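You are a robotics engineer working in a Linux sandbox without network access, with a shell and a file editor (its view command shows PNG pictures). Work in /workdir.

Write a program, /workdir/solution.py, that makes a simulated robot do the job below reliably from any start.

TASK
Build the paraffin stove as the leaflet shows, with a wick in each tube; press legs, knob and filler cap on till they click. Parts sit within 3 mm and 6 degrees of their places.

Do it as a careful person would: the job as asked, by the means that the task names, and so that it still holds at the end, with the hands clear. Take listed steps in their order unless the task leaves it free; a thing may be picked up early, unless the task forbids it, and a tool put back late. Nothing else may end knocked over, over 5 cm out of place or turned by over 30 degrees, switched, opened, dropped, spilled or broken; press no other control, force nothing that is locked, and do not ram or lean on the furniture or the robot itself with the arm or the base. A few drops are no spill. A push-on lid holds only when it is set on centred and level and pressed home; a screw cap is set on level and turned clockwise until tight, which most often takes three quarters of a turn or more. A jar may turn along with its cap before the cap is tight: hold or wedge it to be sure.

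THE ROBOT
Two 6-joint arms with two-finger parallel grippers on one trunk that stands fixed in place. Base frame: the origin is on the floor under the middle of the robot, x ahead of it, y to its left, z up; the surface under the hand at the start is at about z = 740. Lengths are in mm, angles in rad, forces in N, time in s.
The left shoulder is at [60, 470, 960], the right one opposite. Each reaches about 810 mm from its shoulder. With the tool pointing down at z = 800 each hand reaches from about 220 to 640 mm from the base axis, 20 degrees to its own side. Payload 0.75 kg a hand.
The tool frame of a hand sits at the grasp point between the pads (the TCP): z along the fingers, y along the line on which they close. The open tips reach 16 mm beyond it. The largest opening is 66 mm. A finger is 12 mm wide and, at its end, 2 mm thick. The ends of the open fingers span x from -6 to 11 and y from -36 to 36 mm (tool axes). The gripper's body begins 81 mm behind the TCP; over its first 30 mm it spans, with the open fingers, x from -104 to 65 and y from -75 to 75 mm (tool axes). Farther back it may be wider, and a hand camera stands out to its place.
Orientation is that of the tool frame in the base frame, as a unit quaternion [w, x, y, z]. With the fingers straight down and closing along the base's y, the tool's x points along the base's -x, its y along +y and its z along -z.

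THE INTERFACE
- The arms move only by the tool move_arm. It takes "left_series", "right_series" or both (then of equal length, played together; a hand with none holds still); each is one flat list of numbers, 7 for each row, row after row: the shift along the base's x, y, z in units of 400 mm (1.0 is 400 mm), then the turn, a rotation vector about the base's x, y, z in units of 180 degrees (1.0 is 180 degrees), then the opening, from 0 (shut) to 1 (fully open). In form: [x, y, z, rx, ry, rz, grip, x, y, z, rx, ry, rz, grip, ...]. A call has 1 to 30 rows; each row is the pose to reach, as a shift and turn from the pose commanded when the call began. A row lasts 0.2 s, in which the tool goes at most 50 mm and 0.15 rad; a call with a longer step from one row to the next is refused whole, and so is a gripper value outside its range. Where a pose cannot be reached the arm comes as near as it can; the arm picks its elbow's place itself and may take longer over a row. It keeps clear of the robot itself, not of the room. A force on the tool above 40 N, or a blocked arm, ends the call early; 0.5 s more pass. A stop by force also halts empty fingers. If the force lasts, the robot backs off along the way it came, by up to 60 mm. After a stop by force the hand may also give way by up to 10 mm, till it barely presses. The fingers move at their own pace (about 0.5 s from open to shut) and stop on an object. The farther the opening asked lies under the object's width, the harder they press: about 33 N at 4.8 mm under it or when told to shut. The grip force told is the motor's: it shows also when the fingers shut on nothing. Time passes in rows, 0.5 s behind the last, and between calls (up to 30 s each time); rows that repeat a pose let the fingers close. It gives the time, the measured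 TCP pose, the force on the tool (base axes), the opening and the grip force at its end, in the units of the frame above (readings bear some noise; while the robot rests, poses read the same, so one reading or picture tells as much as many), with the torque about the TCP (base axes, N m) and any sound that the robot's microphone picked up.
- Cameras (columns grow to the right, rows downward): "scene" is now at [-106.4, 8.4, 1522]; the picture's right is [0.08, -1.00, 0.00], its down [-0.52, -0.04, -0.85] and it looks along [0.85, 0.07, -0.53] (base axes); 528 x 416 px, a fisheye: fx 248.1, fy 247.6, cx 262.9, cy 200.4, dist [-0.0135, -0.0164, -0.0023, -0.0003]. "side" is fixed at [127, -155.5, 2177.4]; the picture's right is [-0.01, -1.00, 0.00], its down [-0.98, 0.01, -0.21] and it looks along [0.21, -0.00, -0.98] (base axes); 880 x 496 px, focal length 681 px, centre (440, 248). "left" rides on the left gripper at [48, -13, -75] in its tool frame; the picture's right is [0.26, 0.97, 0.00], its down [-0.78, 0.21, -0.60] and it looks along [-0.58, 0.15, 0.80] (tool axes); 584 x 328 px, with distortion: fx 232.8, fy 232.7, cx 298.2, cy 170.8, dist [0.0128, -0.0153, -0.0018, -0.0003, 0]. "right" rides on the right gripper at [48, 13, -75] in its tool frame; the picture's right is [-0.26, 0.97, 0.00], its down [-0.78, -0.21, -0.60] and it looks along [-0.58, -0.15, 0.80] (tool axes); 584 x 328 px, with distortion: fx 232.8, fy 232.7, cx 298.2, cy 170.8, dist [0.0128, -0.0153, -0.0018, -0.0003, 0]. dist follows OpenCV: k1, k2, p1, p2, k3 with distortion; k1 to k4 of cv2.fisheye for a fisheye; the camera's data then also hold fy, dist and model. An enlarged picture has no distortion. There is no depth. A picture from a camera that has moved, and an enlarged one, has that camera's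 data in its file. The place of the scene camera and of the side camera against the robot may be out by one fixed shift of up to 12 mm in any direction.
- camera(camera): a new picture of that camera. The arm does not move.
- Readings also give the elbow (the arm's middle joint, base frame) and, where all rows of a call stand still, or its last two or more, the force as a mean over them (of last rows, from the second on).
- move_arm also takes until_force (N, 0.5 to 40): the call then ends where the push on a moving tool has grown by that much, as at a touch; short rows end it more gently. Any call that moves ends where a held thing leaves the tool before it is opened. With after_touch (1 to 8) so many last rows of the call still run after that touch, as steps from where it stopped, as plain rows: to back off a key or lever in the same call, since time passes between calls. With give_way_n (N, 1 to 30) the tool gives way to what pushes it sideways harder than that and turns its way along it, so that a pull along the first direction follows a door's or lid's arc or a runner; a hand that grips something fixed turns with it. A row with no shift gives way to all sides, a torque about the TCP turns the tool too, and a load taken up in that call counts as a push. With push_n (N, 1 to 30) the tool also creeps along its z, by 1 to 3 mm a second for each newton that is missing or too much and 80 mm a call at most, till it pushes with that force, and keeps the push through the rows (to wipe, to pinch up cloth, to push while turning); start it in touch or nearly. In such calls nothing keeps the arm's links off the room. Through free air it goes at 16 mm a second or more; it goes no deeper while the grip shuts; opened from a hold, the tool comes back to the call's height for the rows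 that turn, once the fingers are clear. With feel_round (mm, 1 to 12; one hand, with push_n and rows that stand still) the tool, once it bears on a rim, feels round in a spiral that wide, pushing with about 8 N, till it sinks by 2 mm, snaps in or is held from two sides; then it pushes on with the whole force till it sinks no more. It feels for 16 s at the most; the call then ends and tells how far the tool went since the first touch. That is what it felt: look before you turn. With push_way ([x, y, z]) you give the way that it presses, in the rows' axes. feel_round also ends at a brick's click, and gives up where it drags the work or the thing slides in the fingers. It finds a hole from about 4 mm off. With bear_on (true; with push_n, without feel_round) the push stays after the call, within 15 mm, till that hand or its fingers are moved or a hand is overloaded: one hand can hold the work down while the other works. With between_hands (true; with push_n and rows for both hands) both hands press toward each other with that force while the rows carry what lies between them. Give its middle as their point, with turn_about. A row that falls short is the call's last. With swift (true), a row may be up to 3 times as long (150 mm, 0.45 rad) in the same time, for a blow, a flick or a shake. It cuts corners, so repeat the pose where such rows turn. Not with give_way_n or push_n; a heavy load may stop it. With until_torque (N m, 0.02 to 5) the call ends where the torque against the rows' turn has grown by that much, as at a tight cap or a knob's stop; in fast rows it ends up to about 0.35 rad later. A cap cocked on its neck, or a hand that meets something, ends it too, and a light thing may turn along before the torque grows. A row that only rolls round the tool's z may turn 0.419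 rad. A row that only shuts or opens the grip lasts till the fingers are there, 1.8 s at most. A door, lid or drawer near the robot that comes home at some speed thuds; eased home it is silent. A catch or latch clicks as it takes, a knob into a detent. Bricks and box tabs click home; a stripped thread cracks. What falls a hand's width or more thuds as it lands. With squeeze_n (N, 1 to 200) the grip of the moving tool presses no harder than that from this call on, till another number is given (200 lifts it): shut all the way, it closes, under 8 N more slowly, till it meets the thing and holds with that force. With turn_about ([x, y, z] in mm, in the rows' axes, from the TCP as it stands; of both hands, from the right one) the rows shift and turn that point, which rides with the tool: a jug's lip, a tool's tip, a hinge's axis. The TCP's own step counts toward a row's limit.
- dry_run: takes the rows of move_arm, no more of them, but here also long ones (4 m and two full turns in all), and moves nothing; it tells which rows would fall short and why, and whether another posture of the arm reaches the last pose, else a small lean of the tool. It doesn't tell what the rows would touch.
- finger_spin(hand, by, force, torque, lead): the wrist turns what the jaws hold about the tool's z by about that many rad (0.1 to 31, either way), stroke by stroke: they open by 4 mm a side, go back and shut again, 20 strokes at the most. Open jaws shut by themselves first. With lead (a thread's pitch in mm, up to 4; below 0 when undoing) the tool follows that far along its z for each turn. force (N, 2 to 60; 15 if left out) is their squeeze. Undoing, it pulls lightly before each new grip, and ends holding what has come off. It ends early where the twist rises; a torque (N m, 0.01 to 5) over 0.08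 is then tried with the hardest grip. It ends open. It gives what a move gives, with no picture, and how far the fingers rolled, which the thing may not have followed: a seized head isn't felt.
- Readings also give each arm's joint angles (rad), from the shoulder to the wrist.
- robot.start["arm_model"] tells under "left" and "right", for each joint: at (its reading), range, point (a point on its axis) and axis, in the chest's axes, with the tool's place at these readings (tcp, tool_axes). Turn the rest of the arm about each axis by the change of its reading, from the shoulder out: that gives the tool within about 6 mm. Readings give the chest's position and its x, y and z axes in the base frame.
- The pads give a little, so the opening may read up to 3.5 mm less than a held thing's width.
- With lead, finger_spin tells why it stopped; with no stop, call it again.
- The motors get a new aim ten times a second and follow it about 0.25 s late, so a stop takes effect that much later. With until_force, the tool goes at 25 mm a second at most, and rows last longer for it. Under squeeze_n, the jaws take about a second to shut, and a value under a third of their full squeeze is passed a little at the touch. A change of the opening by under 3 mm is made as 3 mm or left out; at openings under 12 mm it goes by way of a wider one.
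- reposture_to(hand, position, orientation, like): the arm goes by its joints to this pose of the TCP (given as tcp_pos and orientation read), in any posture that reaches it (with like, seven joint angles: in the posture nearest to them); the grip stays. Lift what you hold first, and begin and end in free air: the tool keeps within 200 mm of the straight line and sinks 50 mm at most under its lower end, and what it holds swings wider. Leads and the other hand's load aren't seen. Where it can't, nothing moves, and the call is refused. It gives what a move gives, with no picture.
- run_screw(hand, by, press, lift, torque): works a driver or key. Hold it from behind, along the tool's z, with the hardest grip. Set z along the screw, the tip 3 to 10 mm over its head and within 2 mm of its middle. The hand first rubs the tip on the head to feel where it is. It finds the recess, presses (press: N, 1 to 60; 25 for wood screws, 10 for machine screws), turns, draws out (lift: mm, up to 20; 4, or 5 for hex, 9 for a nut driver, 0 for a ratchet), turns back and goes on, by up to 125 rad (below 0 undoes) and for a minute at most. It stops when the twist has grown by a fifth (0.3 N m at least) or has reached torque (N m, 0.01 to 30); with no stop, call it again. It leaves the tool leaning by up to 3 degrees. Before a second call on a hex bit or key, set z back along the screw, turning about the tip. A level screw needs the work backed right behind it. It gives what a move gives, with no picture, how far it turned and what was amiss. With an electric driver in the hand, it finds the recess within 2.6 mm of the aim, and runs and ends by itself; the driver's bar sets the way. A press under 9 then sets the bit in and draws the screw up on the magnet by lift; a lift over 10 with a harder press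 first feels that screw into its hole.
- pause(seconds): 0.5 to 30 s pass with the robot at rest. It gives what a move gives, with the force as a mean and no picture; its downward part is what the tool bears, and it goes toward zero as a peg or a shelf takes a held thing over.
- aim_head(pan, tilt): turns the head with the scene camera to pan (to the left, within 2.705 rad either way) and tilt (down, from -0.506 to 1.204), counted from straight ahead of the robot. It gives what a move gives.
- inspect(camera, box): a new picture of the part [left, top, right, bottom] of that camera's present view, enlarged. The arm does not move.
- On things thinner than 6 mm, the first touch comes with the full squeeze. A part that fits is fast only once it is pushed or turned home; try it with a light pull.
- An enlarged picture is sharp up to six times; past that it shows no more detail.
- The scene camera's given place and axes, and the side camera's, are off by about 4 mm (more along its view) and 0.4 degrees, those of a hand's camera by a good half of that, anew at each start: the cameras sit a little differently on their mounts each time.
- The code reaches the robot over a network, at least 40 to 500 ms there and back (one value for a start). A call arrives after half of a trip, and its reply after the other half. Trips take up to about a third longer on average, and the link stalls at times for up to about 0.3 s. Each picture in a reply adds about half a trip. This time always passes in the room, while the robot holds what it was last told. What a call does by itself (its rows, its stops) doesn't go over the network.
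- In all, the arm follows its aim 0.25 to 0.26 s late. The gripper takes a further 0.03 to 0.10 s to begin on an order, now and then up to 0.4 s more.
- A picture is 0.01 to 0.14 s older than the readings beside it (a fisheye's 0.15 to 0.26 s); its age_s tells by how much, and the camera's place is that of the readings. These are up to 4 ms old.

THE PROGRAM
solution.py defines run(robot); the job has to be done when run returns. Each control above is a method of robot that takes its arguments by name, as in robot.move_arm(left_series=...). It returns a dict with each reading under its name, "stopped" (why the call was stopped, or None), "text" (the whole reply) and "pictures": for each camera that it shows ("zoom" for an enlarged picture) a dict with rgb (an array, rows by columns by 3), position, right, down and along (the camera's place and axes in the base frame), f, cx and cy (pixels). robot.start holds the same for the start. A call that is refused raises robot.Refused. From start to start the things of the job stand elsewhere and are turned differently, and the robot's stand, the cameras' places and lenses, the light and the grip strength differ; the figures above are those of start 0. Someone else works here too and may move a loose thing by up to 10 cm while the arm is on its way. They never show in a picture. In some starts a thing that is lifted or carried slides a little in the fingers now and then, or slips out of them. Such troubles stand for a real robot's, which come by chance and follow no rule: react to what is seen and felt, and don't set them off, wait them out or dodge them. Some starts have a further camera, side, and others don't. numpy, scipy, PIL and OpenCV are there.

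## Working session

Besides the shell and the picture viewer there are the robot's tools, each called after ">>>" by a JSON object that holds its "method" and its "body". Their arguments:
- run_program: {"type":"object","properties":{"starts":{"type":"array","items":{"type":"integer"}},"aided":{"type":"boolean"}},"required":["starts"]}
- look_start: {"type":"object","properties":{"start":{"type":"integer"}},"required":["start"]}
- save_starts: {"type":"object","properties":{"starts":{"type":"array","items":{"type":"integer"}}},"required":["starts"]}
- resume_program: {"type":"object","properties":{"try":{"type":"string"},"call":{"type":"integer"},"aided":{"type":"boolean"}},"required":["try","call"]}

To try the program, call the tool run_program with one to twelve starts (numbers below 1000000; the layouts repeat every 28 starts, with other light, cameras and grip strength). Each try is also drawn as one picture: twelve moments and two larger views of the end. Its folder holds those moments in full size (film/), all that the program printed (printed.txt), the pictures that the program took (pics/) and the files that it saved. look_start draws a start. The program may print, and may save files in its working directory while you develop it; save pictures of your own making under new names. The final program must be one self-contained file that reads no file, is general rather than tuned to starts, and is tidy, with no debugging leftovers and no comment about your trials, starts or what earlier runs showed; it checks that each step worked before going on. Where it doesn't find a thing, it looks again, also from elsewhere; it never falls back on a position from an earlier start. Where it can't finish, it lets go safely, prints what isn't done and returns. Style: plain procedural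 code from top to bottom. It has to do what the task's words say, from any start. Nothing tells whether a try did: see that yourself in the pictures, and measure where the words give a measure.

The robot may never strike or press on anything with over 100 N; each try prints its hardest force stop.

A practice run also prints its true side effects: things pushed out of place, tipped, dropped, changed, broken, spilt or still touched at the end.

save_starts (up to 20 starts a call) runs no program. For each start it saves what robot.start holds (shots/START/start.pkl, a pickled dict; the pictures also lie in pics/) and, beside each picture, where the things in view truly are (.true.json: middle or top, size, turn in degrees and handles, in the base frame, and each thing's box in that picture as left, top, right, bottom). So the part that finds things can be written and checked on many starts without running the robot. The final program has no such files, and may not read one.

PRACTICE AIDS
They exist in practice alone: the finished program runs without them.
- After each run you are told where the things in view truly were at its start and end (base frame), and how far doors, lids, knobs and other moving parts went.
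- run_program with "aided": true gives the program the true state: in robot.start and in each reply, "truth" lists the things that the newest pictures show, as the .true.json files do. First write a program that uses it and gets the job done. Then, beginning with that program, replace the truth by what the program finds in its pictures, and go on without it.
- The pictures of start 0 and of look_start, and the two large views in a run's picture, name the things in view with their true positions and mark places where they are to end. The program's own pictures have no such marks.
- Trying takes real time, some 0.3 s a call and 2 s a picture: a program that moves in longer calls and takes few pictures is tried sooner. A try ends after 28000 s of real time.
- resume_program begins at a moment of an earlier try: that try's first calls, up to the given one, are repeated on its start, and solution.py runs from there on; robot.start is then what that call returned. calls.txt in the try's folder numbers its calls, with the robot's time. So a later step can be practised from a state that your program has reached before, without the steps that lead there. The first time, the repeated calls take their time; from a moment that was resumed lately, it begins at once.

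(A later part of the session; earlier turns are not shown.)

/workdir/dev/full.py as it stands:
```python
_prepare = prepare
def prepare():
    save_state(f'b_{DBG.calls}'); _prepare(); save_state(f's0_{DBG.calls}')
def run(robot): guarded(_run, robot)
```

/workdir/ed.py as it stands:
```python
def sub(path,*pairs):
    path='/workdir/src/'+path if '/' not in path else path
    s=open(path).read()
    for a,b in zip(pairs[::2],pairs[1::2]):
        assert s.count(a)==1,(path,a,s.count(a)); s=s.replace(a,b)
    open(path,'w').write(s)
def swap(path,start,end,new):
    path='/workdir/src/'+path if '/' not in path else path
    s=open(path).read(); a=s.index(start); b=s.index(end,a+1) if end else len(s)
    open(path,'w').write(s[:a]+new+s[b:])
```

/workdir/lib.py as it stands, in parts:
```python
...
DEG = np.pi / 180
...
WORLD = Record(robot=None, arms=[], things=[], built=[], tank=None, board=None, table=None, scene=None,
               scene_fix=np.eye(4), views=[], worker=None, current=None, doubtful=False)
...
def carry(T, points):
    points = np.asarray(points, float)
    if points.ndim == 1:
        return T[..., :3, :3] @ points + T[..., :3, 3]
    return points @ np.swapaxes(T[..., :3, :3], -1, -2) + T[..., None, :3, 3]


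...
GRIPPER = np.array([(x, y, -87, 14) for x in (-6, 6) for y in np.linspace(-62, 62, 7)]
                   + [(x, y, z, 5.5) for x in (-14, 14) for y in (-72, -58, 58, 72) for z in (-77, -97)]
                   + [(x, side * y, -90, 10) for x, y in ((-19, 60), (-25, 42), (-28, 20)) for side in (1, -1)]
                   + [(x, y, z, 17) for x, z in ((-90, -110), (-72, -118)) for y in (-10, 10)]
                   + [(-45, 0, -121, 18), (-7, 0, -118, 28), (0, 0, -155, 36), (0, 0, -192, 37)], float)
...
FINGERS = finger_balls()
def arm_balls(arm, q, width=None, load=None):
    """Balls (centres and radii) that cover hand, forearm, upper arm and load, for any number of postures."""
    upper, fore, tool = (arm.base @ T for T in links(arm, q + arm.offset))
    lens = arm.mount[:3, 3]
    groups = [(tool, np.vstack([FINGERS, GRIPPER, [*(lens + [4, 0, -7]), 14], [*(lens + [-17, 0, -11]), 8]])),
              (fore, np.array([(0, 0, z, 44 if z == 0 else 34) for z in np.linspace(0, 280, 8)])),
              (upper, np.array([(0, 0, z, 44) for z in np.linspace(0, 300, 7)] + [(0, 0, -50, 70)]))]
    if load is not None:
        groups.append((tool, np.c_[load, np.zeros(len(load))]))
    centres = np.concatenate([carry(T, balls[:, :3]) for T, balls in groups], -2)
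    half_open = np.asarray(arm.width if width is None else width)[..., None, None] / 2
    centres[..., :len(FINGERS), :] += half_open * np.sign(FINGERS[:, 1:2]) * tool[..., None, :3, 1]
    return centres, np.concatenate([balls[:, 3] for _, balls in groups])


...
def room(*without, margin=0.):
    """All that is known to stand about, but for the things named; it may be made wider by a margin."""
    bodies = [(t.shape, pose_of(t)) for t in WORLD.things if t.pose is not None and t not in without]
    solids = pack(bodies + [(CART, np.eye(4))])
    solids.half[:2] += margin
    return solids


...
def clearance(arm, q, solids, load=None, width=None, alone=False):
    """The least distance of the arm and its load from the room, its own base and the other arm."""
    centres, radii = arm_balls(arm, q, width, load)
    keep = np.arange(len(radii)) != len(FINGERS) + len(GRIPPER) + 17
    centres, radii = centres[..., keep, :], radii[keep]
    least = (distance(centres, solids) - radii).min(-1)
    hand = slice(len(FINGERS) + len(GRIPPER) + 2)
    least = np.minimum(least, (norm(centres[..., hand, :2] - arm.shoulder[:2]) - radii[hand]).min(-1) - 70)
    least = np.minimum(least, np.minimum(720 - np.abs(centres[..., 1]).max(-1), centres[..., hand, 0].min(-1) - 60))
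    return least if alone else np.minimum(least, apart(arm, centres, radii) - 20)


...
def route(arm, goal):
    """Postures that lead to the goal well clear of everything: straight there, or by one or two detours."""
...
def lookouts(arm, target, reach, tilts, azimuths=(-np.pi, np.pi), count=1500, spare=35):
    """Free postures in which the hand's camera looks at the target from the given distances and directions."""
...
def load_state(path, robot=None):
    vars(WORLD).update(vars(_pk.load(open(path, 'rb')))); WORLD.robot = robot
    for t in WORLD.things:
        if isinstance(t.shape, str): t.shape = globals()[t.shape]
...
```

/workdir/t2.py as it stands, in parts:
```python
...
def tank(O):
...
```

```bash
cd /workdir && cat src/h_work.py
```

```text
# ---------------------------------------------------------------- picking up

def doubt_about(thing, pose):
    """How far a thing that stands or lies about may be from this pose."""
    shape, first_look = thing.shape, thing.tumbled and not thing.examined
    if shape is STAND:
        return slack(4, 3) if thing.last is not None or thing.arm else slack([4, 4, 1.5], [0.7, 0.7, 2])
    if shape in SLENDER and pose[2, 2] > 0.97:
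        return slack([3.5, 3.5, 1], 0.01) + slack(0.01, [1.5, 1.5, 0.01], pose[:3, 3])
    tilt = 14 if shape in SMALL else 9 if first_look else 5
    return slack([6, 6, 5] if first_look else [4, 4, 2], 0.01) + slack(0.01, [tilt, tilt, 0.01], axes=pose[:3, :3])


def tumbles(thing):
    """The poses that a part may have, about the same middle, if it has fallen over."""
    shape = thing.shape
    if shape is STAND or shape in SLENDER or thing.examined or not thing.tumbled:
        return []
    ways = stances(shape)
    ways = [thing.pose @ flip(shape)] + ways + [way @ flip(shape) for way in ways[2:]]
    return [shift(carry(thing.pose - way, shape.middle)) @ way for way in ways]


def refit(thing, pics):
    """Corrects the place of a thing that stands or lies about; tells whether the pictures show it."""
    shape, others = thing.shape, screens(thing)
    fits = [fit(shape, pose, doubt_about(thing, pose), pics, others) for pose in [thing.pose] + tumbles(thing)]
    seen = max(fits, key=lambda s: s.score * s.count / (s.count + 8))
    if seen.score < (0.55 if shape is KNOB else 0.42) or seen.count < 20:
        return False
    if shape is LEG and thing.tumbled and not thing.examined:
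        doubt = slack([0.7, 0.7, 4], 0.3, axes=seen.pose[:3, :3])
        ends = [fit(LEG_ENDS, pose, doubt, pics, others) for pose in (seen.pose, seen.pose @ flip(LEG))]
        seen = max(ends, key=lambda s: s.score + 0.1 * s.pose[2, 2])
    thing.pose = seen.pose
    if thing.arm:
        thing.hold = inv(tool_pose(thing.arm)) @ seen.pose
    return True


def examine(thing):
    """Looks closely at a thing, and from another side if it is not made out."""
    target, others = carry(thing.pose, thing.shape.middle), screens(thing)
    marks = carry(thing.pose, thing.shape.beads)
    reach = 125 + 1.5 * max(thing.shape.radius, thing.shape.height / 2)
    views = []
    for _ in range(2):
        options = []
        for arm in WORLD.arms:
            for q in lookouts(arm, target, (reach, reach + 110), (0, 50 * DEG), count=600)[:40]:
                eye = (tool_pose(arm, q) @ arm.mount)[:3, 3]
                merit = (-3 * blocked(marks, eye, others).mean() - norm(eye - target) / 300 - 0.08 * norm(q - arm.q)
                         + sum(2 * min(norm(unit(eye - target) - view), 0.6) for view in views))
                options.append((merit, arm, q, unit(eye - target)))
        if not options:
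            break
        _, arm, q, view = max(options, key=lambda o: o[0])
        open_wide(arm)
        travel(arm, q)
        steady(arm)
        views.append(view)
        thing.examined = refit(thing, [zoom(arm, marks, 14)])
        if thing.examined:
            return
    lose(thing, 'is no longer where it was')


def make_room(arm, postures):
    """Takes the other arm away if it stands near any of these postures."""
    if apart(arm, *arm_balls(arm, postures)).min() < 45:
        park(other(arm))


def pick_up(plan):
    """Closes in on the part, looking twice, and lifts it off the board or out of the other hand."""
    thing, arm, giver = plan.thing, plan.arm, plan.thing.arm
    planned = pose_of(thing)
    grasp = inv(planned) @ tool_pose(arm, plan.pick[2])
    if not giver:
        make_room(arm, plan.pick)
    travel(arm, plan.pick[0])
    set_grip(arm, plan.opening)
    pics, arm.retreat = [], tool_pose(arm)
    for back in (25, 0):
        thing.pose = pose_of(thing)
        marks = carry(thing.pose, thing.shape.beads)
        pics.append(zoom(arm, marks[norm(marks - carry(thing.pose, grasp[:3, 3])) < 150], 12))
        pics[-1].doubt = 0.25
        if not refit(thing, pics):
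            if giver:
                raise Trouble(f'the {thing.name} cannot be made out in the other hand')
            lose(thing, 'is no longer where it was')
        change = gap(thing.pose, planned, grasp[:3, 3])
        tight = clearance(arm, solve(arm, thing.pose @ grasp), room(thing), alone=True) < -2.5
        if norm(change[:3]) > 10 or norm(change[3:]) > 12 * DEG or tight:
            raise Trouble(f'the {thing.name} lies otherwise than it seemed')
        miss = go(arm, thing.pose @ grasp @ shift(0, 0, -back), 3. if back else 1.5, free=back > 0)
    if miss > 4 or not max(plan.width - 5, 1) < set_grip(arm, 0) < plan.width + 3 + 0.25 * plan.skew:
        set_grip(arm, plan.opening)
        raise Trouble(f'the fingers missed the {thing.name}')
    off_centre = carry(inv(tool_pose(arm)) @ thing.pose @ grasp, PAD) - PAD
    thing.home = None if giver else thing.pose
    thing.hold, thing.arm = shift(off_centre * [1, 0, 1]) @ inv(plan.grip), arm
    arm.load, arm.bearing, WORLD.worker = thing, True, arm
    arm.retreat = pick_stroke(tool_pose(arm), thing.shape)[4]
    if giver:
        release(giver)
    withdraw(arm)


def hand_over(thing, seat):
    """Passes the held part to the other hand."""
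    posture = plan_meeting(thing, seat)
    park(other(thing.arm))
    travel(thing.arm, posture)
    steady(thing.arm)
    plan = plan_transfer(thing, seat)
    if plan is None:
        raise Trouble(f'the {thing.name} cannot be handed over')
    pick_up(plan)


# ---------------------------------------------------------------- watching a part go in

def register(pic):
    """Corrects a picture's place by the stove in it, so that what it shows is measured against the stove."""
    shape, pose, others = stove(), WORLD.tank.pose, screens(*WORLD.built)
    pic.doubt = 0.
    for doubt in slack(1.2 if pic.arm else 2.5, 0.35), slack(5, 1.2):
        seen = fit(shape, pose, doubt, [pic], others)
        if seen.score > 0.4 and seen.count > 30:
            pic.fix, pic.doubt = pose @ inv(seen.pose), 0.15
            return True
    return False


def stove_view():
    corners = carry(WORLD.tank.pose, [[x, y, z] for x in (-100, 100) for y in (-100, 100) for z in (30, 200)])
    return zoom(None, corners, 10)


def align_scene():
    """Sets the scene camera's place right by the tank, so that it shows from now on whether the stove has moved."""
    pic = stove_view()
    if register(pic):
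        WORLD.scene_fix = pic.fix @ WORLD.scene_fix


def follow_stove():
    """Checks by the scene camera that the stove still stands where it did."""
    pic, pose = stove_view(), WORLD.tank.pose
    pic.doubt = 0.1
    for doubt in slack([1.5, 1.5, 0.01], [0.01, 0.01, 0.6]), slack([7, 7, 0.01], [0.01, 0.01, 3]):
        seen = fit(stove(), pose, doubt, [pic], screens(*WORLD.built))
        if seen.count < 120:
            return
        if seen.score > 0.42:
            return move_stove(seen.pose)
    WORLD.doubtful = True
    raise Trouble('the stove is no longer where it was')


def seat_marks(thing, seat):
    """The foot of the part, and the mouth that it has to enter."""
    foot = thing.shape.beads[thing.shape.beads[:, 2] < 1] * [1.05, 1.05, 1]
    return np.vstack([carry(pose_of(thing), foot + 2 * UP), carry(seat, foot + (thing.shape.craft.entry + 1) * UP)])


def shown_share(marks, camera, others, balls):
    eye, ahead = camera[:3, 3], unit(carry(inv(camera), marks))
    return 1 - (blocked(marks, eye, others) | shaded(marks, eye, *balls) | (np.abs(ahead[:, 1]) > 0.55)).mean()


def stance_now():
    return [(a, a.q, a.width) for a in WORLD.arms]


def watch_from(arm, thing, marks, postures, eyes):
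    """Sets the free arm's camera where it sees the marks well, across the views so far, and out of the way."""
    others, target, carrier = screens(thing), marks.mean(0), other(arm)
    reach = 150 + 0.9 * thing.shape.radius
    options = lookouts(arm, target, (reach, reach + 150), (35 * DEG, 85 * DEG), count=2500, spare=40)
    options = np.vstack([arm.q, options[:150]])
    balls = arm_balls(arm, options)
    options = options[np.min([apart(arm, *balls, q) for q in postures], 0) > 45]
    hand, merits = arm_balls(carrier, carrier.q), []
    flat = np.array([1, 1, 0.15 if thing.shape in SLENDER else 0.7])
    for q in options:
        camera = tool_pose(arm, q) @ arm.mount
        view = unit(target - camera[:3, 3])
        across = min([norm(np.cross(unit((target - e) * flat), unit(view * flat))) for e in eyes] + [0.75])
        merits.append(4 * shown_share(marks, camera, others, hand) + 3 * across - abs(view[2] + 0.45)
                      - abs(norm(target - camera[:3, 3]) - reach) / 250 - max(stretch(q) - 555, 0) / 40
                      - 9 * (view @ camera[:3, :3] @ [0, -0.25, 0.97] < 0.965)
                      - 0.1 * norm(q - arm.q) + 0.35 * np.array_equal(q, arm.q))
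    for best in [options[i] for i in np.argsort(merits)[::-1][:4] if merits[i] > 0.5]:
        if np.array_equal(best, arm.q):
            return True
        if route(arm, best):
            travel(arm, best)
            set_grip(arm, 66) if arm.grip < 1 else steady(arm)
            return True
    return False


def stove_picture(arm, thing, marks):
    """A picture of the part and its surroundings on the stove, if the stove is recognised in it."""
    pic = zoom(arm, marks, max(42 - thing.shape.radius, 18))
    return [pic] if register(pic) else []


def foot_doubt(seen, shape):
    lever = seen.pose[:3, 3] - carry(seen.pose, shape.middle)
    foot = np.c_[np.eye(3), np.cross(lever, np.eye(3))]
    return np.sqrt(np.linalg.eigvalsh((foot @ seen.cover @ foot.T)[:2, :2]).max())


def measure(thing, seat, postures):
    """Finds how the held part hangs in the fingers and against the stove, by views from several sides."""
    arm, shape, tool, pose = thing.arm, thing.shape, tool_pose(thing.arm), pose_of(thing)
    marks, others, balls = seat_marks(thing, seat), screens(thing), robot_balls(stance_now())
    body = carry(pose, shape.beads[shape.beads[:, 2] < 95])
    pics, found = [], None
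    if shown_share(marks, camera_pose(WORLD.scene), others, balls) > 0.4:
        pics += stove_picture(None, thing, np.vstack([marks, body]))
    if shown_share(body, tool @ arm.mount, others, balls) > 0.3 and (not pics or shape.radius > 20):
        pics += stove_picture(arm, thing, np.vstack([marks, body]))
    for _ in range(3):
        if watch_from(other(arm), thing, marks, postures, [camera_pose(p)[:3, 3] for p in pics]):
            for pic in stove_picture(other(arm), thing, np.vstack([marks, body])):
                creep = tool_pose(arm) @ inv(tool)
                pic.fix = inv(creep) @ pic.fix
                pics.append(pic)
        for wide in (1, 3) if pics else ():
            doubt = slack(1, 0.3) + slack(wide * np.array([1.5, 0.5, 1.5]), wide * np.array([2, 3.5, 2]),
                                          carry(tool, PAD), tool[:3, :3])
            seen = fit(shape, pose, doubt, pics, others)
            if seen.score > (0.42 if found is None or wide == 1 else found.score + 0.04) and seen.count > 25:
                found = seen
            if seen.score > 0.6:
                break
        if found and foot_doubt(found, shape) < 0.7:
            break
    if found is None and not pics:
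        WORLD.doubtful = True
        raise Trouble('the stove is no longer where it was')
    if found is None:
        raise Trouble(f'the {thing.name} cannot be made out in the fingers')
    thing.hold = inv(tool) @ found.pose


def aligned(thing, seat):
    """The tool's pose that has the held part in its seat, with the least turn from where it is now."""
    return nearest_seat(thing, seat) @ inv(thing.hold)


def nearest_seat(thing, seat):
    pose = pose_of(thing)
    if thing.shape is STAND:
        return min(seat @ thing.shape.craft.turns, key=lambda T: norm(gap(T, pose)[3:]))
    goal = swing(pose[:3, 2], seat[:3, 2], np.zeros(3)) @ pose
    goal[:3, 3] = seat[:3, 3]
    return goal


def height_over(thing, seat):
    return (pose_of(thing) - seat)[2, 3]


def align(thing, seat, hover, postures):
    """Holds the part straight over its seat, as the cameras confirm."""
    arm, craft = thing.arm, thing.shape.craft
    for _ in range(4):
        go(arm, shift(hover * UP) @ aligned(thing, seat), 3., thing.hold[:3, 3])
        measure(thing, seat, postures)
        low = solve(arm, shift(craft.short * UP) @ aligned(thing, seat))
        if clearance(arm, low, room(thing), alone=True) < -1 or not reachable(low, -0.08):
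            raise Trouble(f'the {thing.name} has shifted in the fingers')
        miss = gap(shift(hover * UP) @ aligned(thing, seat), tool_pose(arm), thing.hold[:3, 3])
        if norm(miss[:2]) < 6 and norm(miss[3:]) < 6 * DEG:
            return
    raise Trouble(f'the {thing.name} does not come over its seat')


def enter(thing, seat):
    """Lets the part's foot into the mouth of its seat; if it sits on the rim, it is rubbed about a little."""
    arm, craft = thing.arm, thing.shape.craft
    foot = thing.hold[:3, 3]
    go(arm, shift((craft.entry + 5) * UP) @ aligned(thing, seat), 1.2, foot)
    deep = shift((craft.entry - 8) * UP) @ aligned(thing, seat)
    for aside in [np.zeros(3)] + [polar(r, a + r) for r in (1.5, 3) for a in np.arange(4) * np.pi / 2]:
        glide(arm, shift(aside) @ deep, 3, free=False)
        if height_over(thing, seat) < craft.entry - 3.5:
            return True
    return False


def press(thing, seat):
    """Pushes the part straight down, ever harder, till it clicks."""
    arm, foot = thing.arm, thing.hold[:3, 3]
    for force in (11, 16, 20, 24, 27, 30):
        if thing.fast:
            break
        q = solve(arm, shift(max(height_over(thing, seat) - 3, 0) * UP) @ aligned(thing, seat))
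        way = -np.sign(jacobian(arm, q, foot)[2]) * [0, 1, 1, 0, 1, 0]
        if play(arm, [aim_for(arm, q, 0.6 * way) + strain_for(arm, q, foot, -force * UP)] * 4)['stopped']:
            break
    steady(arm)
    return thing.fast


def release(arm):
    """Opens the fingers and draws the hand back."""
    thing, arm.load = arm.load, None
    if thing.arm is arm:
        thing.pose, thing.arm = pose_of(thing), None
    set_grip(arm, arm.width + 11)
    arm.retreat = tool_pose(arm) @ shift(0, 0, -55)
    withdraw(arm)


def put_in(thing, seat, postures):
    """Carries the held part to its seat and fits it there."""
    arm, craft = thing.arm, thing.shape.craft
    make_room(arm, postures)
    travel(arm, postures[0])
    for hover in craft.hovers + craft.hovers[-1:]:
        align(thing, seat, hover, postures)
        if hover > craft.hovers[-1]:
            continue
        arm.retreat = shift(hover * UP) @ aligned(thing, seat)
        if enter(thing, seat) or thing.fast:
            arm.bearing = False
            glide(arm, shift((craft.short - 2) * UP) @ aligned(thing, seat), 6, free=False)
            if not craft.press or press(thing, seat):
                return release(arm)
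    raise Trouble(f'the {thing.name} does not go home')


def set_down(thing, seat):
    """Sets the held part down on the board, where it can best be taken on to the seat."""
    arm, plan = thing.arm, plan_stopover(thing, seat)
    if plan is None:
        raise Trouble(f'there is no place for the {thing.name}')
    make_room(arm, plan.postures)
    travel(arm, plan.postures[0])
    go(arm, shift(8 * UP) @ aligned(thing, plan.place), 2.)
    arm.bearing = False
    glide(arm, shift(-2 * UP) @ aligned(thing, plan.place), 3, free=False)
    release(arm)
    thing.pose = nearest_seat(thing, plan.place)


def in_place(thing, seat):
    miss = gap(nearest_seat(thing, seat), thing.pose, thing.shape.middle)
    return norm(miss[:3] * [1, 1, 0.8]) < 2.6 and norm(miss[3:]) < 4 * DEG


def seated(thing, seat):
    """Looks at the part that was let go, from elsewhere too if in doubt; tells whether it sits in its place."""
    shape, others, balls = thing.shape, screens(thing), robot_balls(stance_now())
    guess, watcher = nearest_seat(thing, seat), other(WORLD.worker)
    marks = carry(guess, shape.beads)
    marks = marks[~blocked(marks, marks.mean(0) + 500 * UP, others)]
    pics, found = [], False
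    for arm in watcher, WORLD.worker, None:
        camera = tool_pose(arm) @ arm.mount if arm else camera_pose(WORLD.scene)
        if len(pics) < 2 and shown_share(marks, camera, others, balls) > 0.3:
            pics += stove_picture(arm, thing, marks)
    for look in range(3):
        if look and watch_from(watcher, thing, marks, [WORLD.worker.q], [camera_pose(p)[:3, 3] for p in pics]):
            pics += stove_picture(watcher, thing, marks)
        for doubt in (slack([1, 1, 3], [1.5, 1.5, 0.5]), slack([3, 3, 8], [5, 5, 1])) if pics else ():
            seen = fit(shape, guess, doubt, pics, others)
            if seen.score > 0.42:
                thing.pose, found = seen.pose, True
                break
        if found and (look or in_place(thing, seat)):
            return in_place(thing, seat)
    lose(thing, 'is not seen in its place')
```

```bash
cd /workdir && cat > /tmp/e1.py <<'EOF'
from ed import *
sub('src/b_shapes.py',
'''              (upper, np.array([(0, 0, z, 44) for z in np.linspace(0, 300, 7)] + [(0, 0, -50, 70)]))]
    if load is not None:
        groups.append((tool, np.c_[load, np.zeros(len(load))]))
''',
'''              (upper, np.array([(0, 0, z, 44) for z in np.linspace(300, 0, 7)] + [(0, 0, -50, 70)]))]
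    if load is not None:
        groups.insert(1, (tool, np.c_[load, np.zeros(len(load))]))
''',
'''cover hand, forearm, upper arm and load, for any number of postures."""''',
'''cover hand, load, forearm and upper arm, for any number of postures.
    The last three cover the shoulder."""''')
sub('src/d_motion.py',
'''    keep = np.arange(len(radii)) != len(FINGERS) + len(GRIPPER) + 17
    centres, radii = centres[..., keep, :], radii[keep]
''',
'''    centres, radii = centres[..., :-3, :], radii[:-3]
''')
EOF
python3 /tmp/e1.py && ./build.sh dev/full.py && cat > /tmp/t.py <<'EOF'
import sys; sys.path.insert(0,'/workdir')
from lib import *
import glob
load_state(glob.glob('runs/026_start0/b_*.state')[0])
for arm in WORLD.arms:
    print(clearance(arm, arm.q, room()), len(lookouts(arm, carry(WORLD.tank.pose,[0,0,105]), (190,300),(15*DEG,62*DEG), spare=75)))
    o=lookouts(arm, carry(WORLD.tank.pose,[0,0,105]), (190,300),(15*DEG,62*DEG), spare=75)
    print(route(arm,o[0]))
EOF
python3 /tmp/t.py; grep -n "arm_balls" t*.py dry.py | head
```

```text
98.00583796499828 17
[array([-0.6 ,  0.75,  1.34, -1.72,  0.9 , -0.98])]
103.16354880084074 160
[array([ 0.4 ,  0.27,  1.33,  0.13,  1.31, -1.98])]
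t12.py:16:    c,rad=arm_balls(arm,arm.q)
t14.py:6:    take(log[i][2]); print(i+1,'stretch',stretch(L.q),L.q,clearance(L,L.q,room(),alone=True),apart(L,*arm_balls(L,L.q)))
t22.py:3:    c,r=arm_balls(arm,q,w); o=[]
t30.py:10:    c,r=arm_balls(arm,q,w); o=[]
t33.py:4:    c,r=arm_balls(arm,q,w); o=[]
t34.py:7:        q=g['q']; c,r=arm_balls(arm,q,34); out=[]
t34.py:15:        c,r=arm_balls(arm,g['q'],34); n=len(FINGERS)+len(GRIPPER)+2; i=np.argsort(c[:n,0]-r[:n])[:4]; print(g['call'],[(int(j),*c[j].round().tolist(),float(r[j])) for j in i])
```

>>> {"method": "run_program", "body": {"starts": [0,20]}}

```text
start 0: the program ran to its end; ended at 1059 s after 702 calls; force stops 1, the hardest at 40 N; side effects: none; picture: runs/027_start0/film.png
truly, at the start (base frame, mm): stove tank middle [482.0, -171.0, 819.0], turned -90.0 degrees; glass fibre wick middle [320.0, 164.0, 793.0], turned -90.0 degrees; glass fibre wick middle [320.0, 128.0, 793.0], turned -90.0 degrees; glass fibre wick middle [320.0, 92.0, 793.0], turned -90.0 degrees; glass fibre wick middle [320.0, 56.0, 793.0], turned -90.0 degrees; glass fibre wick middle [365.0, 164.0, 793.0], turned -90.0 degrees; glass fibre wick middle [365.0, 128.0, 793.0], turned -90.0 degrees; glass fibre wick middle [365.0, 92.0, 793.0], turned -90.0 degrees; glass fibre wick middle [365.0, 56.0, 793.0], turned -90.0 degrees; inner sleeve middle [415.0, -346.0, 794.0], turned -90.0 degrees; outer sleeve middle [398.0, -492.0, 797.0], turned 93.0 degrees; wind shield middle [579.0, -466.0, 798.0], turned 98.0 degrees; flame spreader middle [325.0, -371.0, 766.0], turned -90.0 degrees; pot stand middle [510.0, 84.0, 775.0], turned -90.0 degrees; stove leg middle [320.0, 4.0, 840.0], turned -90.0 degrees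; stove leg middle [320.0, -36.0, 840.0], turned -90.0 degrees
truly, at the end (base frame, mm): stove tank middle [483.0, -171.0, 819.0], turned -90.0 degrees; glass fibre wick middle [472.0, -206.0, 855.0], turned -131.0 degrees; glass fibre wick middle [501.0, -207.0, 855.0], turned -160.0 degrees; glass fibre wick middle [522.0, -156.0, 855.0], turned -100.0 degrees; glass fibre wick middle [521.0, -186.0, 855.0], turned -117.0 degrees; glass fibre wick middle [451.0, -186.0, 855.0], turned -142.0 degrees; glass fibre wick middle [471.0, -136.0, 855.0], turned -148.0 degrees; glass fibre wick middle [450.0, -156.0, 855.0], turned -107.0 degrees; glass fibre wick middle [500.0, -135.0, 855.0], turned -112.0 degrees; inner sleeve middle [487.0, -171.0, 920.0], turned -74.0 degrees; outer sleeve middle [486.0, -170.0, 923.0], turned 133.0 degrees; wind shield middle [487.0, -171.0, 924.0], turned 128.0 degrees; flame spreader middle [487.0, -170.0, 969.0], turned -60.0 degrees; pot stand middle [486.0, -171.0, 991.0], turned 151.0 degrees; stove leg middle [442.0, -248.0, 903.0], turned -124.0 degrees; stove leg middle [441.0, -95.0, 903.0], turned -106.0 degrees
 0.09 -0.01]
[652] pick_up pot stand right -8.7 t40u h3 width 45.1 [-2.1, -3.2, -7.0]
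[653]   fit298 STOVE [653] sc 0.74 n 681 [-0.73 -0.02  0.  ] [-0.    0.   -0.15]
[654] STOPPED reposture_to stopped (right hand): F 40 N ; the commanded pose is now the measured one
trying again: the right arm was held up
[655]   fit299 STOVE [655] sc 0.71 n 648 [-0.08  0.24  0.  ] [-0.  0.  0.]
trying again: the pot stand has slipped out of the fingers
[665]   fit300 BOARD [660, 661, 662, 663, 664, 665] sc 0.88 n 297 [ 0.52 -0.15 -0.02] [-0.    0.01 -0.13]
[665]   fit301 STAND [662] sc 0.72 n 423 [-2.33  0.61 14.4 ] [-1.41 11.32 -9.28]
[665]   fit302 STAND [664] sc 0.44 n 26 [ 2.27  2.9  -1.31] [-3.6   0.63 -1.2 ]
[665]   fit303 STAND [661] sc 0.28 n 154 [ 1.6   1.13 -0.06] [-1.93 -0.36 -1.83]
[665]   fit304 STAND [661] sc 0.20 n 110 [ 6.18 -3.72  6.59] [ 2.27 -1.42  0.73]
[665]   fit305 STAND [662] sc 0.19 n 342 [-3.21  0.54  2.78] [-0.17 -3.12  1.18]
[665] search pot stand [383.  72. 790.] [0.2  0.01 0.98]
[669]   fit306 STAND [669] sc 0.70 n 399 [-2.25 -0.24  3.  ] [ 0.02 -0.16  0.12]
[674]   fit307 STAND [674] sc 0.70 n 333 [-0.12 -0.14 -0.11] [-0.12  0.03 -0.13]
[676]   fit308 STAND [674, 676] sc 0.68 n 591 [0.03 0.03 0.11] [-0.08 -0.08 -0.04]
[679] pick_up pot stand right -1.1 t15u h-1 width 44.2 [7.9, 12.7, -0.6]
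[680]   fit309 STOVE [680] sc 0.76 n 551 [ 0.68 -0.03  0.  ] [-0.   -0.    0.18]
trying again: the pot stand cannot be handed over
[681]   fit310 STOVE [681] sc 0.77 n 551 [0.02 0.03 0.  ] [-0.   -0.    0.03]
[685]   fit311 STOVE [685] sc 0.75 n 496 [-1.74  0.47  1.47] [0.01 0.38 0.22]
[686]   fit312 STOVE [686] sc 0.64 n 142 [ 0.46  0.45 -0.6 ] [ 0.14  0.04 -0.  ]
[690]   fit313 STOVE [690] sc 0.70 n 370 [-0.4   0.23  1.34] [ 0.11 -0.01 -0.17]
[690]   fit314 STAND [685, 686, 690] sc 0.62 n 853 [-0.83 -0.02 -0.24] [0.38 0.46 1.  ]
[690] measure [-0.01  0.23 23.96] [-0.16 -0.63]
[693] enter True [ 1.93 -1.18  6.33] [-0.45 -0.18] [5.0, 3.0, -1.0]
[697]   fit315 STOVE [697] sc 0.70 n 393 [-0.43  0.31  0.86] [-0.57  0.39 -0.54]
[698]   fit316 STOVE [698] sc 0.59 n 282 [-0.26  0.22  0.43] [ 0.16  0.25 -0.17]
[698]   fit317 STAND [697, 698] sc 0.65 n 718 [-0.86 -0.77 -2.19] [ 0.54 -0.09  0.77]
[698] seated True pot stand [-0.86 -0.63 -2.19] [-0.1  -0.54]
[698] === DONE pot stand 18 time 1052.0 real 1789.87
[698] state s18_698
the stove is built
[701] real time 1793.21 {'reposture_to': 490, 'aim_head': 1, 'camera': 1, 'inspect': 164, 'move_arm': 977} fits 36.63

start 20: the program ran to its end; ended at 1164 s after 726 calls; force stops 0; side effects: none; picture: runs/027_start20/film.png
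truly, at the start (base frame, mm): stove tank middle [530.0, -20.0, 819.0], turned -90.0 degrees; glass fibre wick middle [368.0, 315.0, 793.0], turned -90.0 degrees; glass fibre wick middle [368.0, 279.0, 793.0], turned -90.0 degrees; glass fibre wick middle [368.0, 243.0, 793.0], turned -90.0 degrees; glass fibre wick middle [368.0, 207.0, 793.0], turned -90.0 degrees; glass fibre wick middle [413.0, 315.0, 793.0], turned -90.0 degrees; glass fibre wick middle [413.0, 279.0, 793.0], turned -90.0 degrees; glass fibre wick middle [413.0, 243.0, 793.0], turned -90.0 degrees; glass fibre wick middle [413.0, 207.0, 793.0], turned -90.0 degrees; inner sleeve middle [331.0, 0.0, 794.0], turned 8.0 degrees; outer sleeve middle [476.0, -427.0, 793.0], turned 15.0 degrees; wind shield middle [657.0, -268.0, 798.0], turned -21.0 degrees; flame spreader middle [391.0, -222.0, 766.0], turned 0.0 degrees; pot stand middle [558.0, 235.0, 775.0], turned -90.0 degrees; stove leg middle [368.0, 155.0, 840.0], turned -90.0 degrees; stove leg middle [368.0, 115.0, 840.0], turned -90.0 degrees
truly, at the end (base frame, mm): stove tank middle [530.0, -19.0, 819.0], turned -90.0 degrees; glass fibre wick middle [568.0, -34.0, 855.0], turned -70.0 degrees; glass fibre wick middle [548.0, -55.0, 855.0], turned -133.0 degrees; glass fibre wick middle [518.0, 16.0, 855.0], turned -73.0 degrees; glass fibre wick middle [497.0, -5.0, 855.0], turned -119.0 degrees; glass fibre wick middle [569.0, -4.0, 855.0], turned -66.0 degrees; glass fibre wick middle [547.0, 16.0, 855.0], turned -74.0 degrees; glass fibre wick middle [519.0, -56.0, 855.0], turned -60.0 degrees; glass fibre wick middle [497.0, -34.0, 855.0], turned -56.0 degrees; inner sleeve middle [534.0, -20.0, 920.0], turned -22.0 degrees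; outer sleeve middle [534.0, -19.0, 923.0], turned 13.0 degrees; wind shield middle [532.0, -20.0, 924.0], turned -11.0 degrees; flame spreader middle [534.0, -20.0, 969.0], turned 45.0 degrees; pot stand middle [532.0, -20.0, 991.0], turned 150.0 degrees; stove leg middle [489.0, 57.0, 903.0], turned -67.0 degrees; stove leg middle [490.0, -96.0, 903.0], turned -106.0 degrees
n 134 [ 0.15 -0.68  1.19] [ 0.74 -0.54  0.14]
[661]   fit289 LEG [657, 661] sc 0.82 n 134 [ 0.94  0.05 -0.46] [1.24 0.43 0.03]
[661] measure [ 1.26  1.65 32.95] [ 0.3  -1.16]
[664] enter True [-0.87 -1.93 11.51] [0.39 0.3 ] [-1.7, -1.9, -2.3]
[666] SOUND heard: snap
[667] press True [ 0.8  -1.19 -1.73] [0.26 0.13]
[669] === DONE leg 17 time 1083.8 real 1719.23
[669] state s17_669
[675]   fit290 STAND [675] sc 0.78 n 322 [-1.74  0.58  1.33] [ 0.27 -0.12 -0.02]
[677]   fit291 STAND [675, 677] sc 0.74 n 563 [-0.03 -0.03  0.04] [-0.03  0.01  0.01]
[680] pick_up pot stand left -1.0 t0u h-1 width 45.1 [0.9, 0.1, -5.2]
[681]   fit292 STOVE [681] sc 0.76 n 1040 [-0.15 -0.31  0.  ] [ 0.   -0.   -0.12]
[688]   fit293 STAND [688] sc 0.67 n 299 [-0.09 -0.05 -4.78] [ 0.79  2.68 -0.23]
[690]   fit294 STAND [688, 690] sc 0.67 n 487 [-0.7  -0.61 -0.59] [-0.04  0.24 -0.08]
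[697] pick_up pot stand right -11.5 t50d h-1 width 45.6 [-7.2, -8.0, -9.3]
[698]   fit295 STOVE [698] sc 0.71 n 611 [ 0.08 -0.05  0.  ] [ 0.   -0.   -0.06]
[701]   fit296 STOVE [701] sc 0.73 n 592 [-0.91  0.05  0.97] [ 0.05 -0.11 -0.02]
[702]   fit297 STOVE [702] sc 0.00 n 0 [0. 0. 0.] [0. 0. 0.]
[702]   fit298 STOVE [702] sc 0.00 n 0 [0. 0. 0.] [0. 0. 0.]
[705]   fit299 STOVE [705] sc 0.58 n 369 [0.49 0.22 1.02] [ 0.33 -0.18 -0.05]
[705]   fit300 STAND [701, 705] sc 0.39 n 708 [-3.38 -0.57  1.21] [-0.27 -2.06  0.72]
[705]   fit301 STAND [701, 705] sc 0.46 n 739 [-2.18 -1.43 -5.38] [  0.38 -13.39   0.53]
[705] measure [ 1.2  -1.84 22.06] [-13.73  -0.72]
[707]   fit302 STOVE [707] sc 0.74 n 606 [-0.87  0.1   1.03] [ 0.05 -0.17 -0.04]
[708]   fit303 STOVE [708] sc 0.81 n 112 [ 0.01  0.1  -0.4 ] [-0.24  0.08  0.  ]
[709]   fit304 STOVE [709] sc 0.63 n 352 [0.44 0.14 0.94] [ 0.31 -0.21 -0.07]
[709]   fit305 STAND [707, 708, 709] sc 0.64 n 890 [ 0.48  0.87 -0.44] [ 0.11 -2.07  0.04]
[709] measure [ 1.46  1.19 23.61] [-2.42 -0.45]
[713] enter True [-0.16 -0.67  1.68] [-0.01  0.06] [-0.4, -0.9, -4.7]
[717]   fit306 STOVE [717] sc 0.68 n 395 [ 0.26 -0.71  0.08] [-0.49 -0.04 -0.16]
[718]   fit307 STOVE [718] sc 0.74 n 222 [-0.2   0.19  0.  ] [-0.01 -0.03 -0.02]
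[718]   fit308 STAND [717, 718] sc 0.67 n 668 [-1.06 -1.19 -1.31] [ 0.65  0.11 -0.03]
[718] seated True pot stand [-1.08 -1.06 -1.31] [ 0.12 -0.65]
[718] === DONE pot stand 18 time 1156.2 real 1801.48
[718] state s18_718
the stove is built
[722] real time 1805.38 {'reposture_to': 522, 'aim_head': 1, 'camera': 1, 'inspect': 173, 'move_arm': 937} fits 35.36
```

View /workdir/runs/027_start0/film.png

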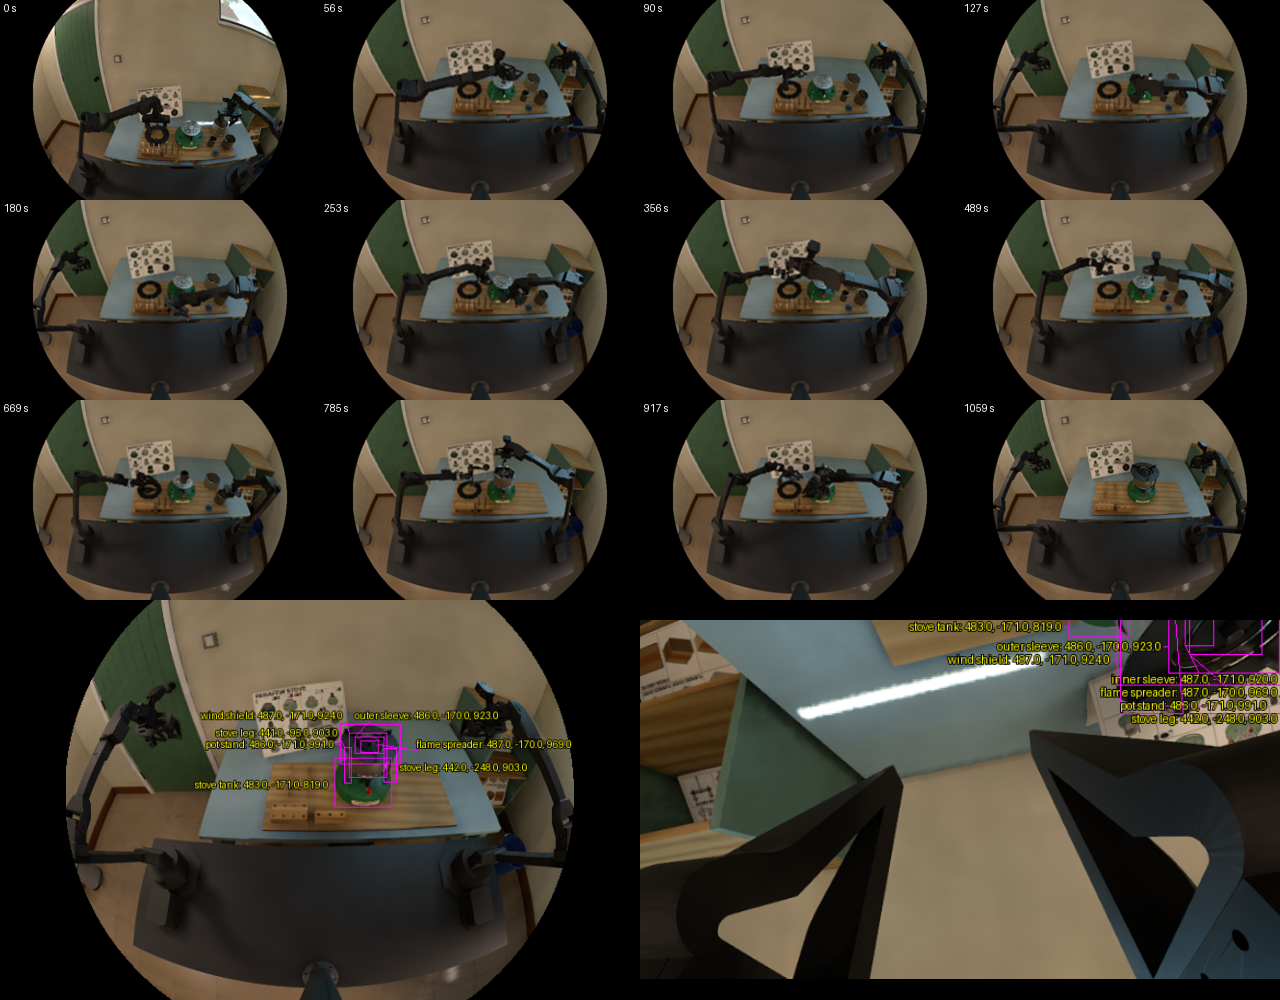

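```bash
cd /workdir && cat lp.sh; ./lp.sh fit runs/027_start0 | grep -v "^\[[0-9]*\] state" | cut -c1-170
```

```text
#!/bin/bash
# compact print of the last run
cd /workdir; d=${2:-$(ls -d runs/*/ | tail -1)}; cut -c1-150 $d/printed.txt | grep -v "STOVE.*sc 0.[5-9]" | grep -v "state s" | grep -v "${1:-XXXX}"
[14] search wick rack [352. 108. 771.] [-0.  0.  1.]
[14] search leg rack [330. -37. 776.] [-0.  0.  1.]
[14] search pot stand [522.  82. 778.] [-0.  0.  1.]
[14] search wind shield [ 593. -469.  802.] [-0.  0.  1.]
[14] search outer sleeve [ 411. -496.  801.] [0. 0. 1.]
[14] search inner sleeve [ 426. -348.  798.] [0.01 0.   1.  ]
[14] search flame spreader [ 336. -373.  770.] [-0.01  0.01  1.  ]
[14] search filler cap [276. -74. 758.] [-0.47  0.06  0.88]
[14] search knob [ 268. -203.  762.] [ 0.43  0.9  -0.03]
[118] pick_up filler cap right -2.7 t20u h11 width 27.5 [1.9, 3.1, -2.6]
[129] measure [-0.4   0.5  22.35] [1.33 0.17]
[132] enter True [0.35 0.11 3.72] [ 0.04 -0.14] [6.4, 2.0, 0.5]
[134] SOUND heard: snap
[135] press True [ 0.32 -0.19  2.13] [-0.02 -0.09]
[137] === DONE filler cap 1 time 206.7 real 294.75
[151] pick_up knob right -6.7 t90d h12 width 23.0 [-1.0, -3.0, -1.7]
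[158] set_down knob [ 349.56 -285.87  761.1 ] [-0.11  0.99 -0.  ]
[167] pick_up knob right -4.3 t75d h14 width 17.6 [-1.6, -0.6, -3.4]
[179] measure [-2.15 -0.61 18.54] [-1.34  3.05]
[182] enter True [0.88 0.16 6.12] [-0.01 -0.02] [2.8, -1.8, -3.3]
[186] SOUND heard: snap
[187] press True [-0.47 -0.66 -1.47] [0.34 0.5 ]
[189] === DONE knob 2 time 294.6 real 474.23
[204] pick_up wick right -0.6 t50d h73 width 6.4 [0.0, 3.8, -1.0]
[213] measure [ 1.4   0.02 75.14] [-0.    0.43]
[216] enter True [-0.55  0.25 57.11] [0.11 0.06] [-1.1, -1.3, -2.3]
[221] seated True wick [-0.12 -0.15 -0.09] [-0.09  0.  ]
[221] === DONE wick 3 time 348.5 real 568.03
[230] pick_up wick right -0.6 t50d h73 width 6.4 [2.0, 9.6, -0.3]
[237] measure [-0.58 -0.04 74.04] [ 1.16 -0.1 ]
[239] enter True [-1.15 -0.55 56.82] [0.23 0.07] [-1.9, -3.6, -3.3]
[244] seated True wick [0.52 0.3  0.01] [0.   0.31]
[244] === DONE wick 4 time 385.9 real 641.94
[253] pick_up wick right -0.8 t50d h73 width 6.4 [0.1, 2.9, 0.3]
[259] measure [ 0.51  0.58 75.36] [ 0.24 -0.47]
[262] enter True [-0.21  0.27 57.94] [ 0.16 -0.  ] [-6.3, -7.8, -3.1]
[267] seated True wick [-0.23  0.07  0.07] [0.1  0.08]
[267] === DONE wick 5 time 422.3 real 707.04
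[276] pick_up wick right -5.1 t60d h73 width 6.4 [2.6, 10.5, -1.9]
[288] measure [ 3.24 -0.25 74.83] [-0.25 -0.35]
[290] enter True [-0.13  0.77 56.06] [ 0.12 -0.01] [2.6, 4.2, -2.3]
[295] seated True wick [-0.1   0.19 -0.  ] [-0.01  0.13]
[295] === DONE wick 6 time 466.1 real 787.13
[305] pick_up wick right -1.8 t50d h73 width 6.4 [0.2, 3.2, -1.4]
[311] measure [ 1.06  0.19 75.07] [-0.29 -0.32]
[313] enter True [ 0.29 -0.44 56.97] [0.16 0.2 ] [2.2, 1.7, -2.1]
[318] seated True wick [ 0.13  0.36 -0.03] [0.27 0.16]
[318] === DONE wick 7 time 501.4 real 852.43
[327] pick_up wick right -3.0 t50d h73 width 6.4 [-0.9, 0.4, -1.3]
[336] measure [ 2.11  0.44 77.22] [ 0.28 -0.36]
[338] enter True [ 0.26  0.77 57.24] [-0.11 -0.03] [0.6, 0.3, -0.8]
[343] seated True wick [ 0.36 -0.04 -0.  ] [ 0.26 -0.24]
[343] === DONE wick 8 time 538.3 real 921.71
[355] pick_up wick right -1.3 t60d h73 width 6.4 [-0.1, -1.5, -1.5]
[364] measure [ 1.11  0.81 76.86] [ 0.31 -0.17]
[368] enter True [-1.15  0.29 58.76] [-0.1   0.04] [-1.3, -2.7, -2.0]
[373] seated True wick [ 0.16 -0.1   0.04] [0.08 0.06]
[373] === DONE wick 9 time 582.9 real 1010.24
[383] pick_up wick right -6.4 t50d h73 width 6.4 [3.1, 10.1, 0.8]
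[397] measure [ 2.29 -0.95 76.38] [-0.1   0.35]
[399] enter True [ 0.04 -0.69 57.18] [0.11 0.13] [1.8, 0.3, -2.3]
[404] seated True wick [-0.13  0.32  0.14] [-0.1   0.38]
[404] === DONE wick 10 time 627.7 real 1085.28
[413] pick_up inner sleeve right 1.1 t50d h66 width 57.0 [-3.9, -4.7, -1.8]
[420] measure [ 1.85 -1.26 29.59] [-1.36  2.16]
[422] enter True [ 1.2  -0.86  1.49] [-0.12  0.05] [2.7, 2.3, -2.1]
[427] seated True inner sleeve [-0.3  -1.19  0.28] [-0.33  0.73]
[427] === DONE inner sleeve 11 time 656.1 real 1136.81
[437] pick_up outer sleeve right -1.3 t15d h79 width 2.2 [-2.3, 0.7, -2.3]
[445] measure [ 5.18  1.43 98.98] [-2.74  0.17]
[449] measure [ 0.56 -0.8  19.59] [-0.15 -0.02]
[451] enter True [ 1.24 -1.16 -0.08] [0.06 0.22] [1.5, 0.8, 1.6]
[456] seated True outer sleeve [0.17 0.66 0.  ] [-0.23  0.02]
[456] === DONE outer sleeve 12 time 693.1 real 1210.85
[464] pick_up wind shield right -1.1 t0u h81 width 1.9 [1.7, 0.0, -0.8]
[470] measure [  0.95  -1.22 105.99] [0.24 0.05]
[473] measure [ 0.29 -0.88 20.97] [-0.44  0.33]
[476] enter True [ 0.77 -0.1   0.13] [-0.23 -0.05] [8.1, 3.3, 3.4]
[481] seated True wind shield [0.2 0.2 0.1] [-0.07  0.02]
[481] === DONE wind shield 13 time 725.5 real 1282.69
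[490] pick_up flame spreader right 0.7 t30u h21 width 12.8 [-3.4, -1.6, -2.5]
[497] measure [-0.2   0.47 19.03] [0.36 0.19]
[499] enter True [ 0.03 -0.53  1.11] [-0.23 -0.12] [-7.6, -8.2, -5.0]
[504] seated True flame spreader [-0.09  0.95  0.32] [-0.15  0.02]
[504] === DONE flame spreader 14 time 756.0 real 1332.58
[513] pick_up leg right -0.8 t40d h161 width 8.6 [1.9, 1.5, -0.8]
[526] measure [-0.48  1.88 33.1 ] [ 0.28 -0.56]
[530] enter True [ 0.22 -0.87 12.14] [0.05 0.23] [2.2, 1.3, -2.0]
[532] SOUND heard: snap
[533] press True [-0.14 -1.23 -0.31] [0.14 0.06]
[535] === DONE leg 15 time 808.4 real 1416.87
[544] pick_up leg right 0.5 t60d h161 width 8.3 [0.6, 5.0, -1.9]
[552] measure [ 2.14 -4.16 32.13] [0.22 1.11]
[562] enter False [ 2.97  1.87 21.36] [-0.44 -0.29] [-5.6, -14.5, -2.6]
[565] measure [-4.85  0.63 32.31] [1.75 0.26]
[575] enter False [ 4.36  1.05 20.87] [-0.53  0.09] [1.0, -0.4, 1.3]
trying again: the leg does not go home
[585] measure [-1.77 11.04 33.05] [ 0.3  -3.82]
[593] measure [ 0.35 -0.32 31.91] [ 0.07 -0.25]
[595] enter True [ 0.38 -0.04 14.13] [0. 0.] [0.1, -1.0, -1.1]
[597] SOUND heard: snap
[598] press True [ 0.66 -0.54 -1.1 ] [-0.23  0.17]
[600] === DONE leg 16 time 905.5 real 1614.32
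[609] pick_up leg right 1.0 t50u h161 width 8.3 [-2.6, -3.2, -2.6]
[618] measure [ 1.12  0.73 31.57] [-0.41 -0.43]
[621] enter True [-0.39  0.56 13.95] [-0.06 -0.14] [2.7, 1.1, -2.0]
[623] SOUND heard: snap
[624] press True [-0.04 -0.87 -1.29] [-0.09  0.18]
[626] === DONE leg 17 time 947.8 real 1670.44
[636] pick_up pot stand left -0.2 t0d h-1 width 44.2 [8.1, -8.3, -3.2]
[652] pick_up pot stand right -8.7 t40u h3 width 45.1 [-2.1, -3.2, -7.0]
[654] STOPPED reposture_to stopped (right hand): F 40 N ; the commanded pose is now the measured one
trying again: the right arm was held up
trying again: the pot stand has slipped out of the fingers
[665] search pot stand [383.  72. 790.] [0.2  0.01 0.98]
[679] pick_up pot stand right -1.1 t15u h-1 width 44.2 [7.9, 12.7, -0.6]
trying again: the pot stand cannot be handed over
[690] measure [-0.01  0.23 23.96] [-0.16 -0.63]
[693] enter True [ 1.93 -1.18  6.33] [-0.45 -0.18] [5.0, 3.0, -1.0]
[698] seated True pot stand [-0.86 -0.63 -2.19] [-0.1  -0.54]
[698] === DONE pot stand 18 time 1052.0 real 1789.87
the stove is built
```

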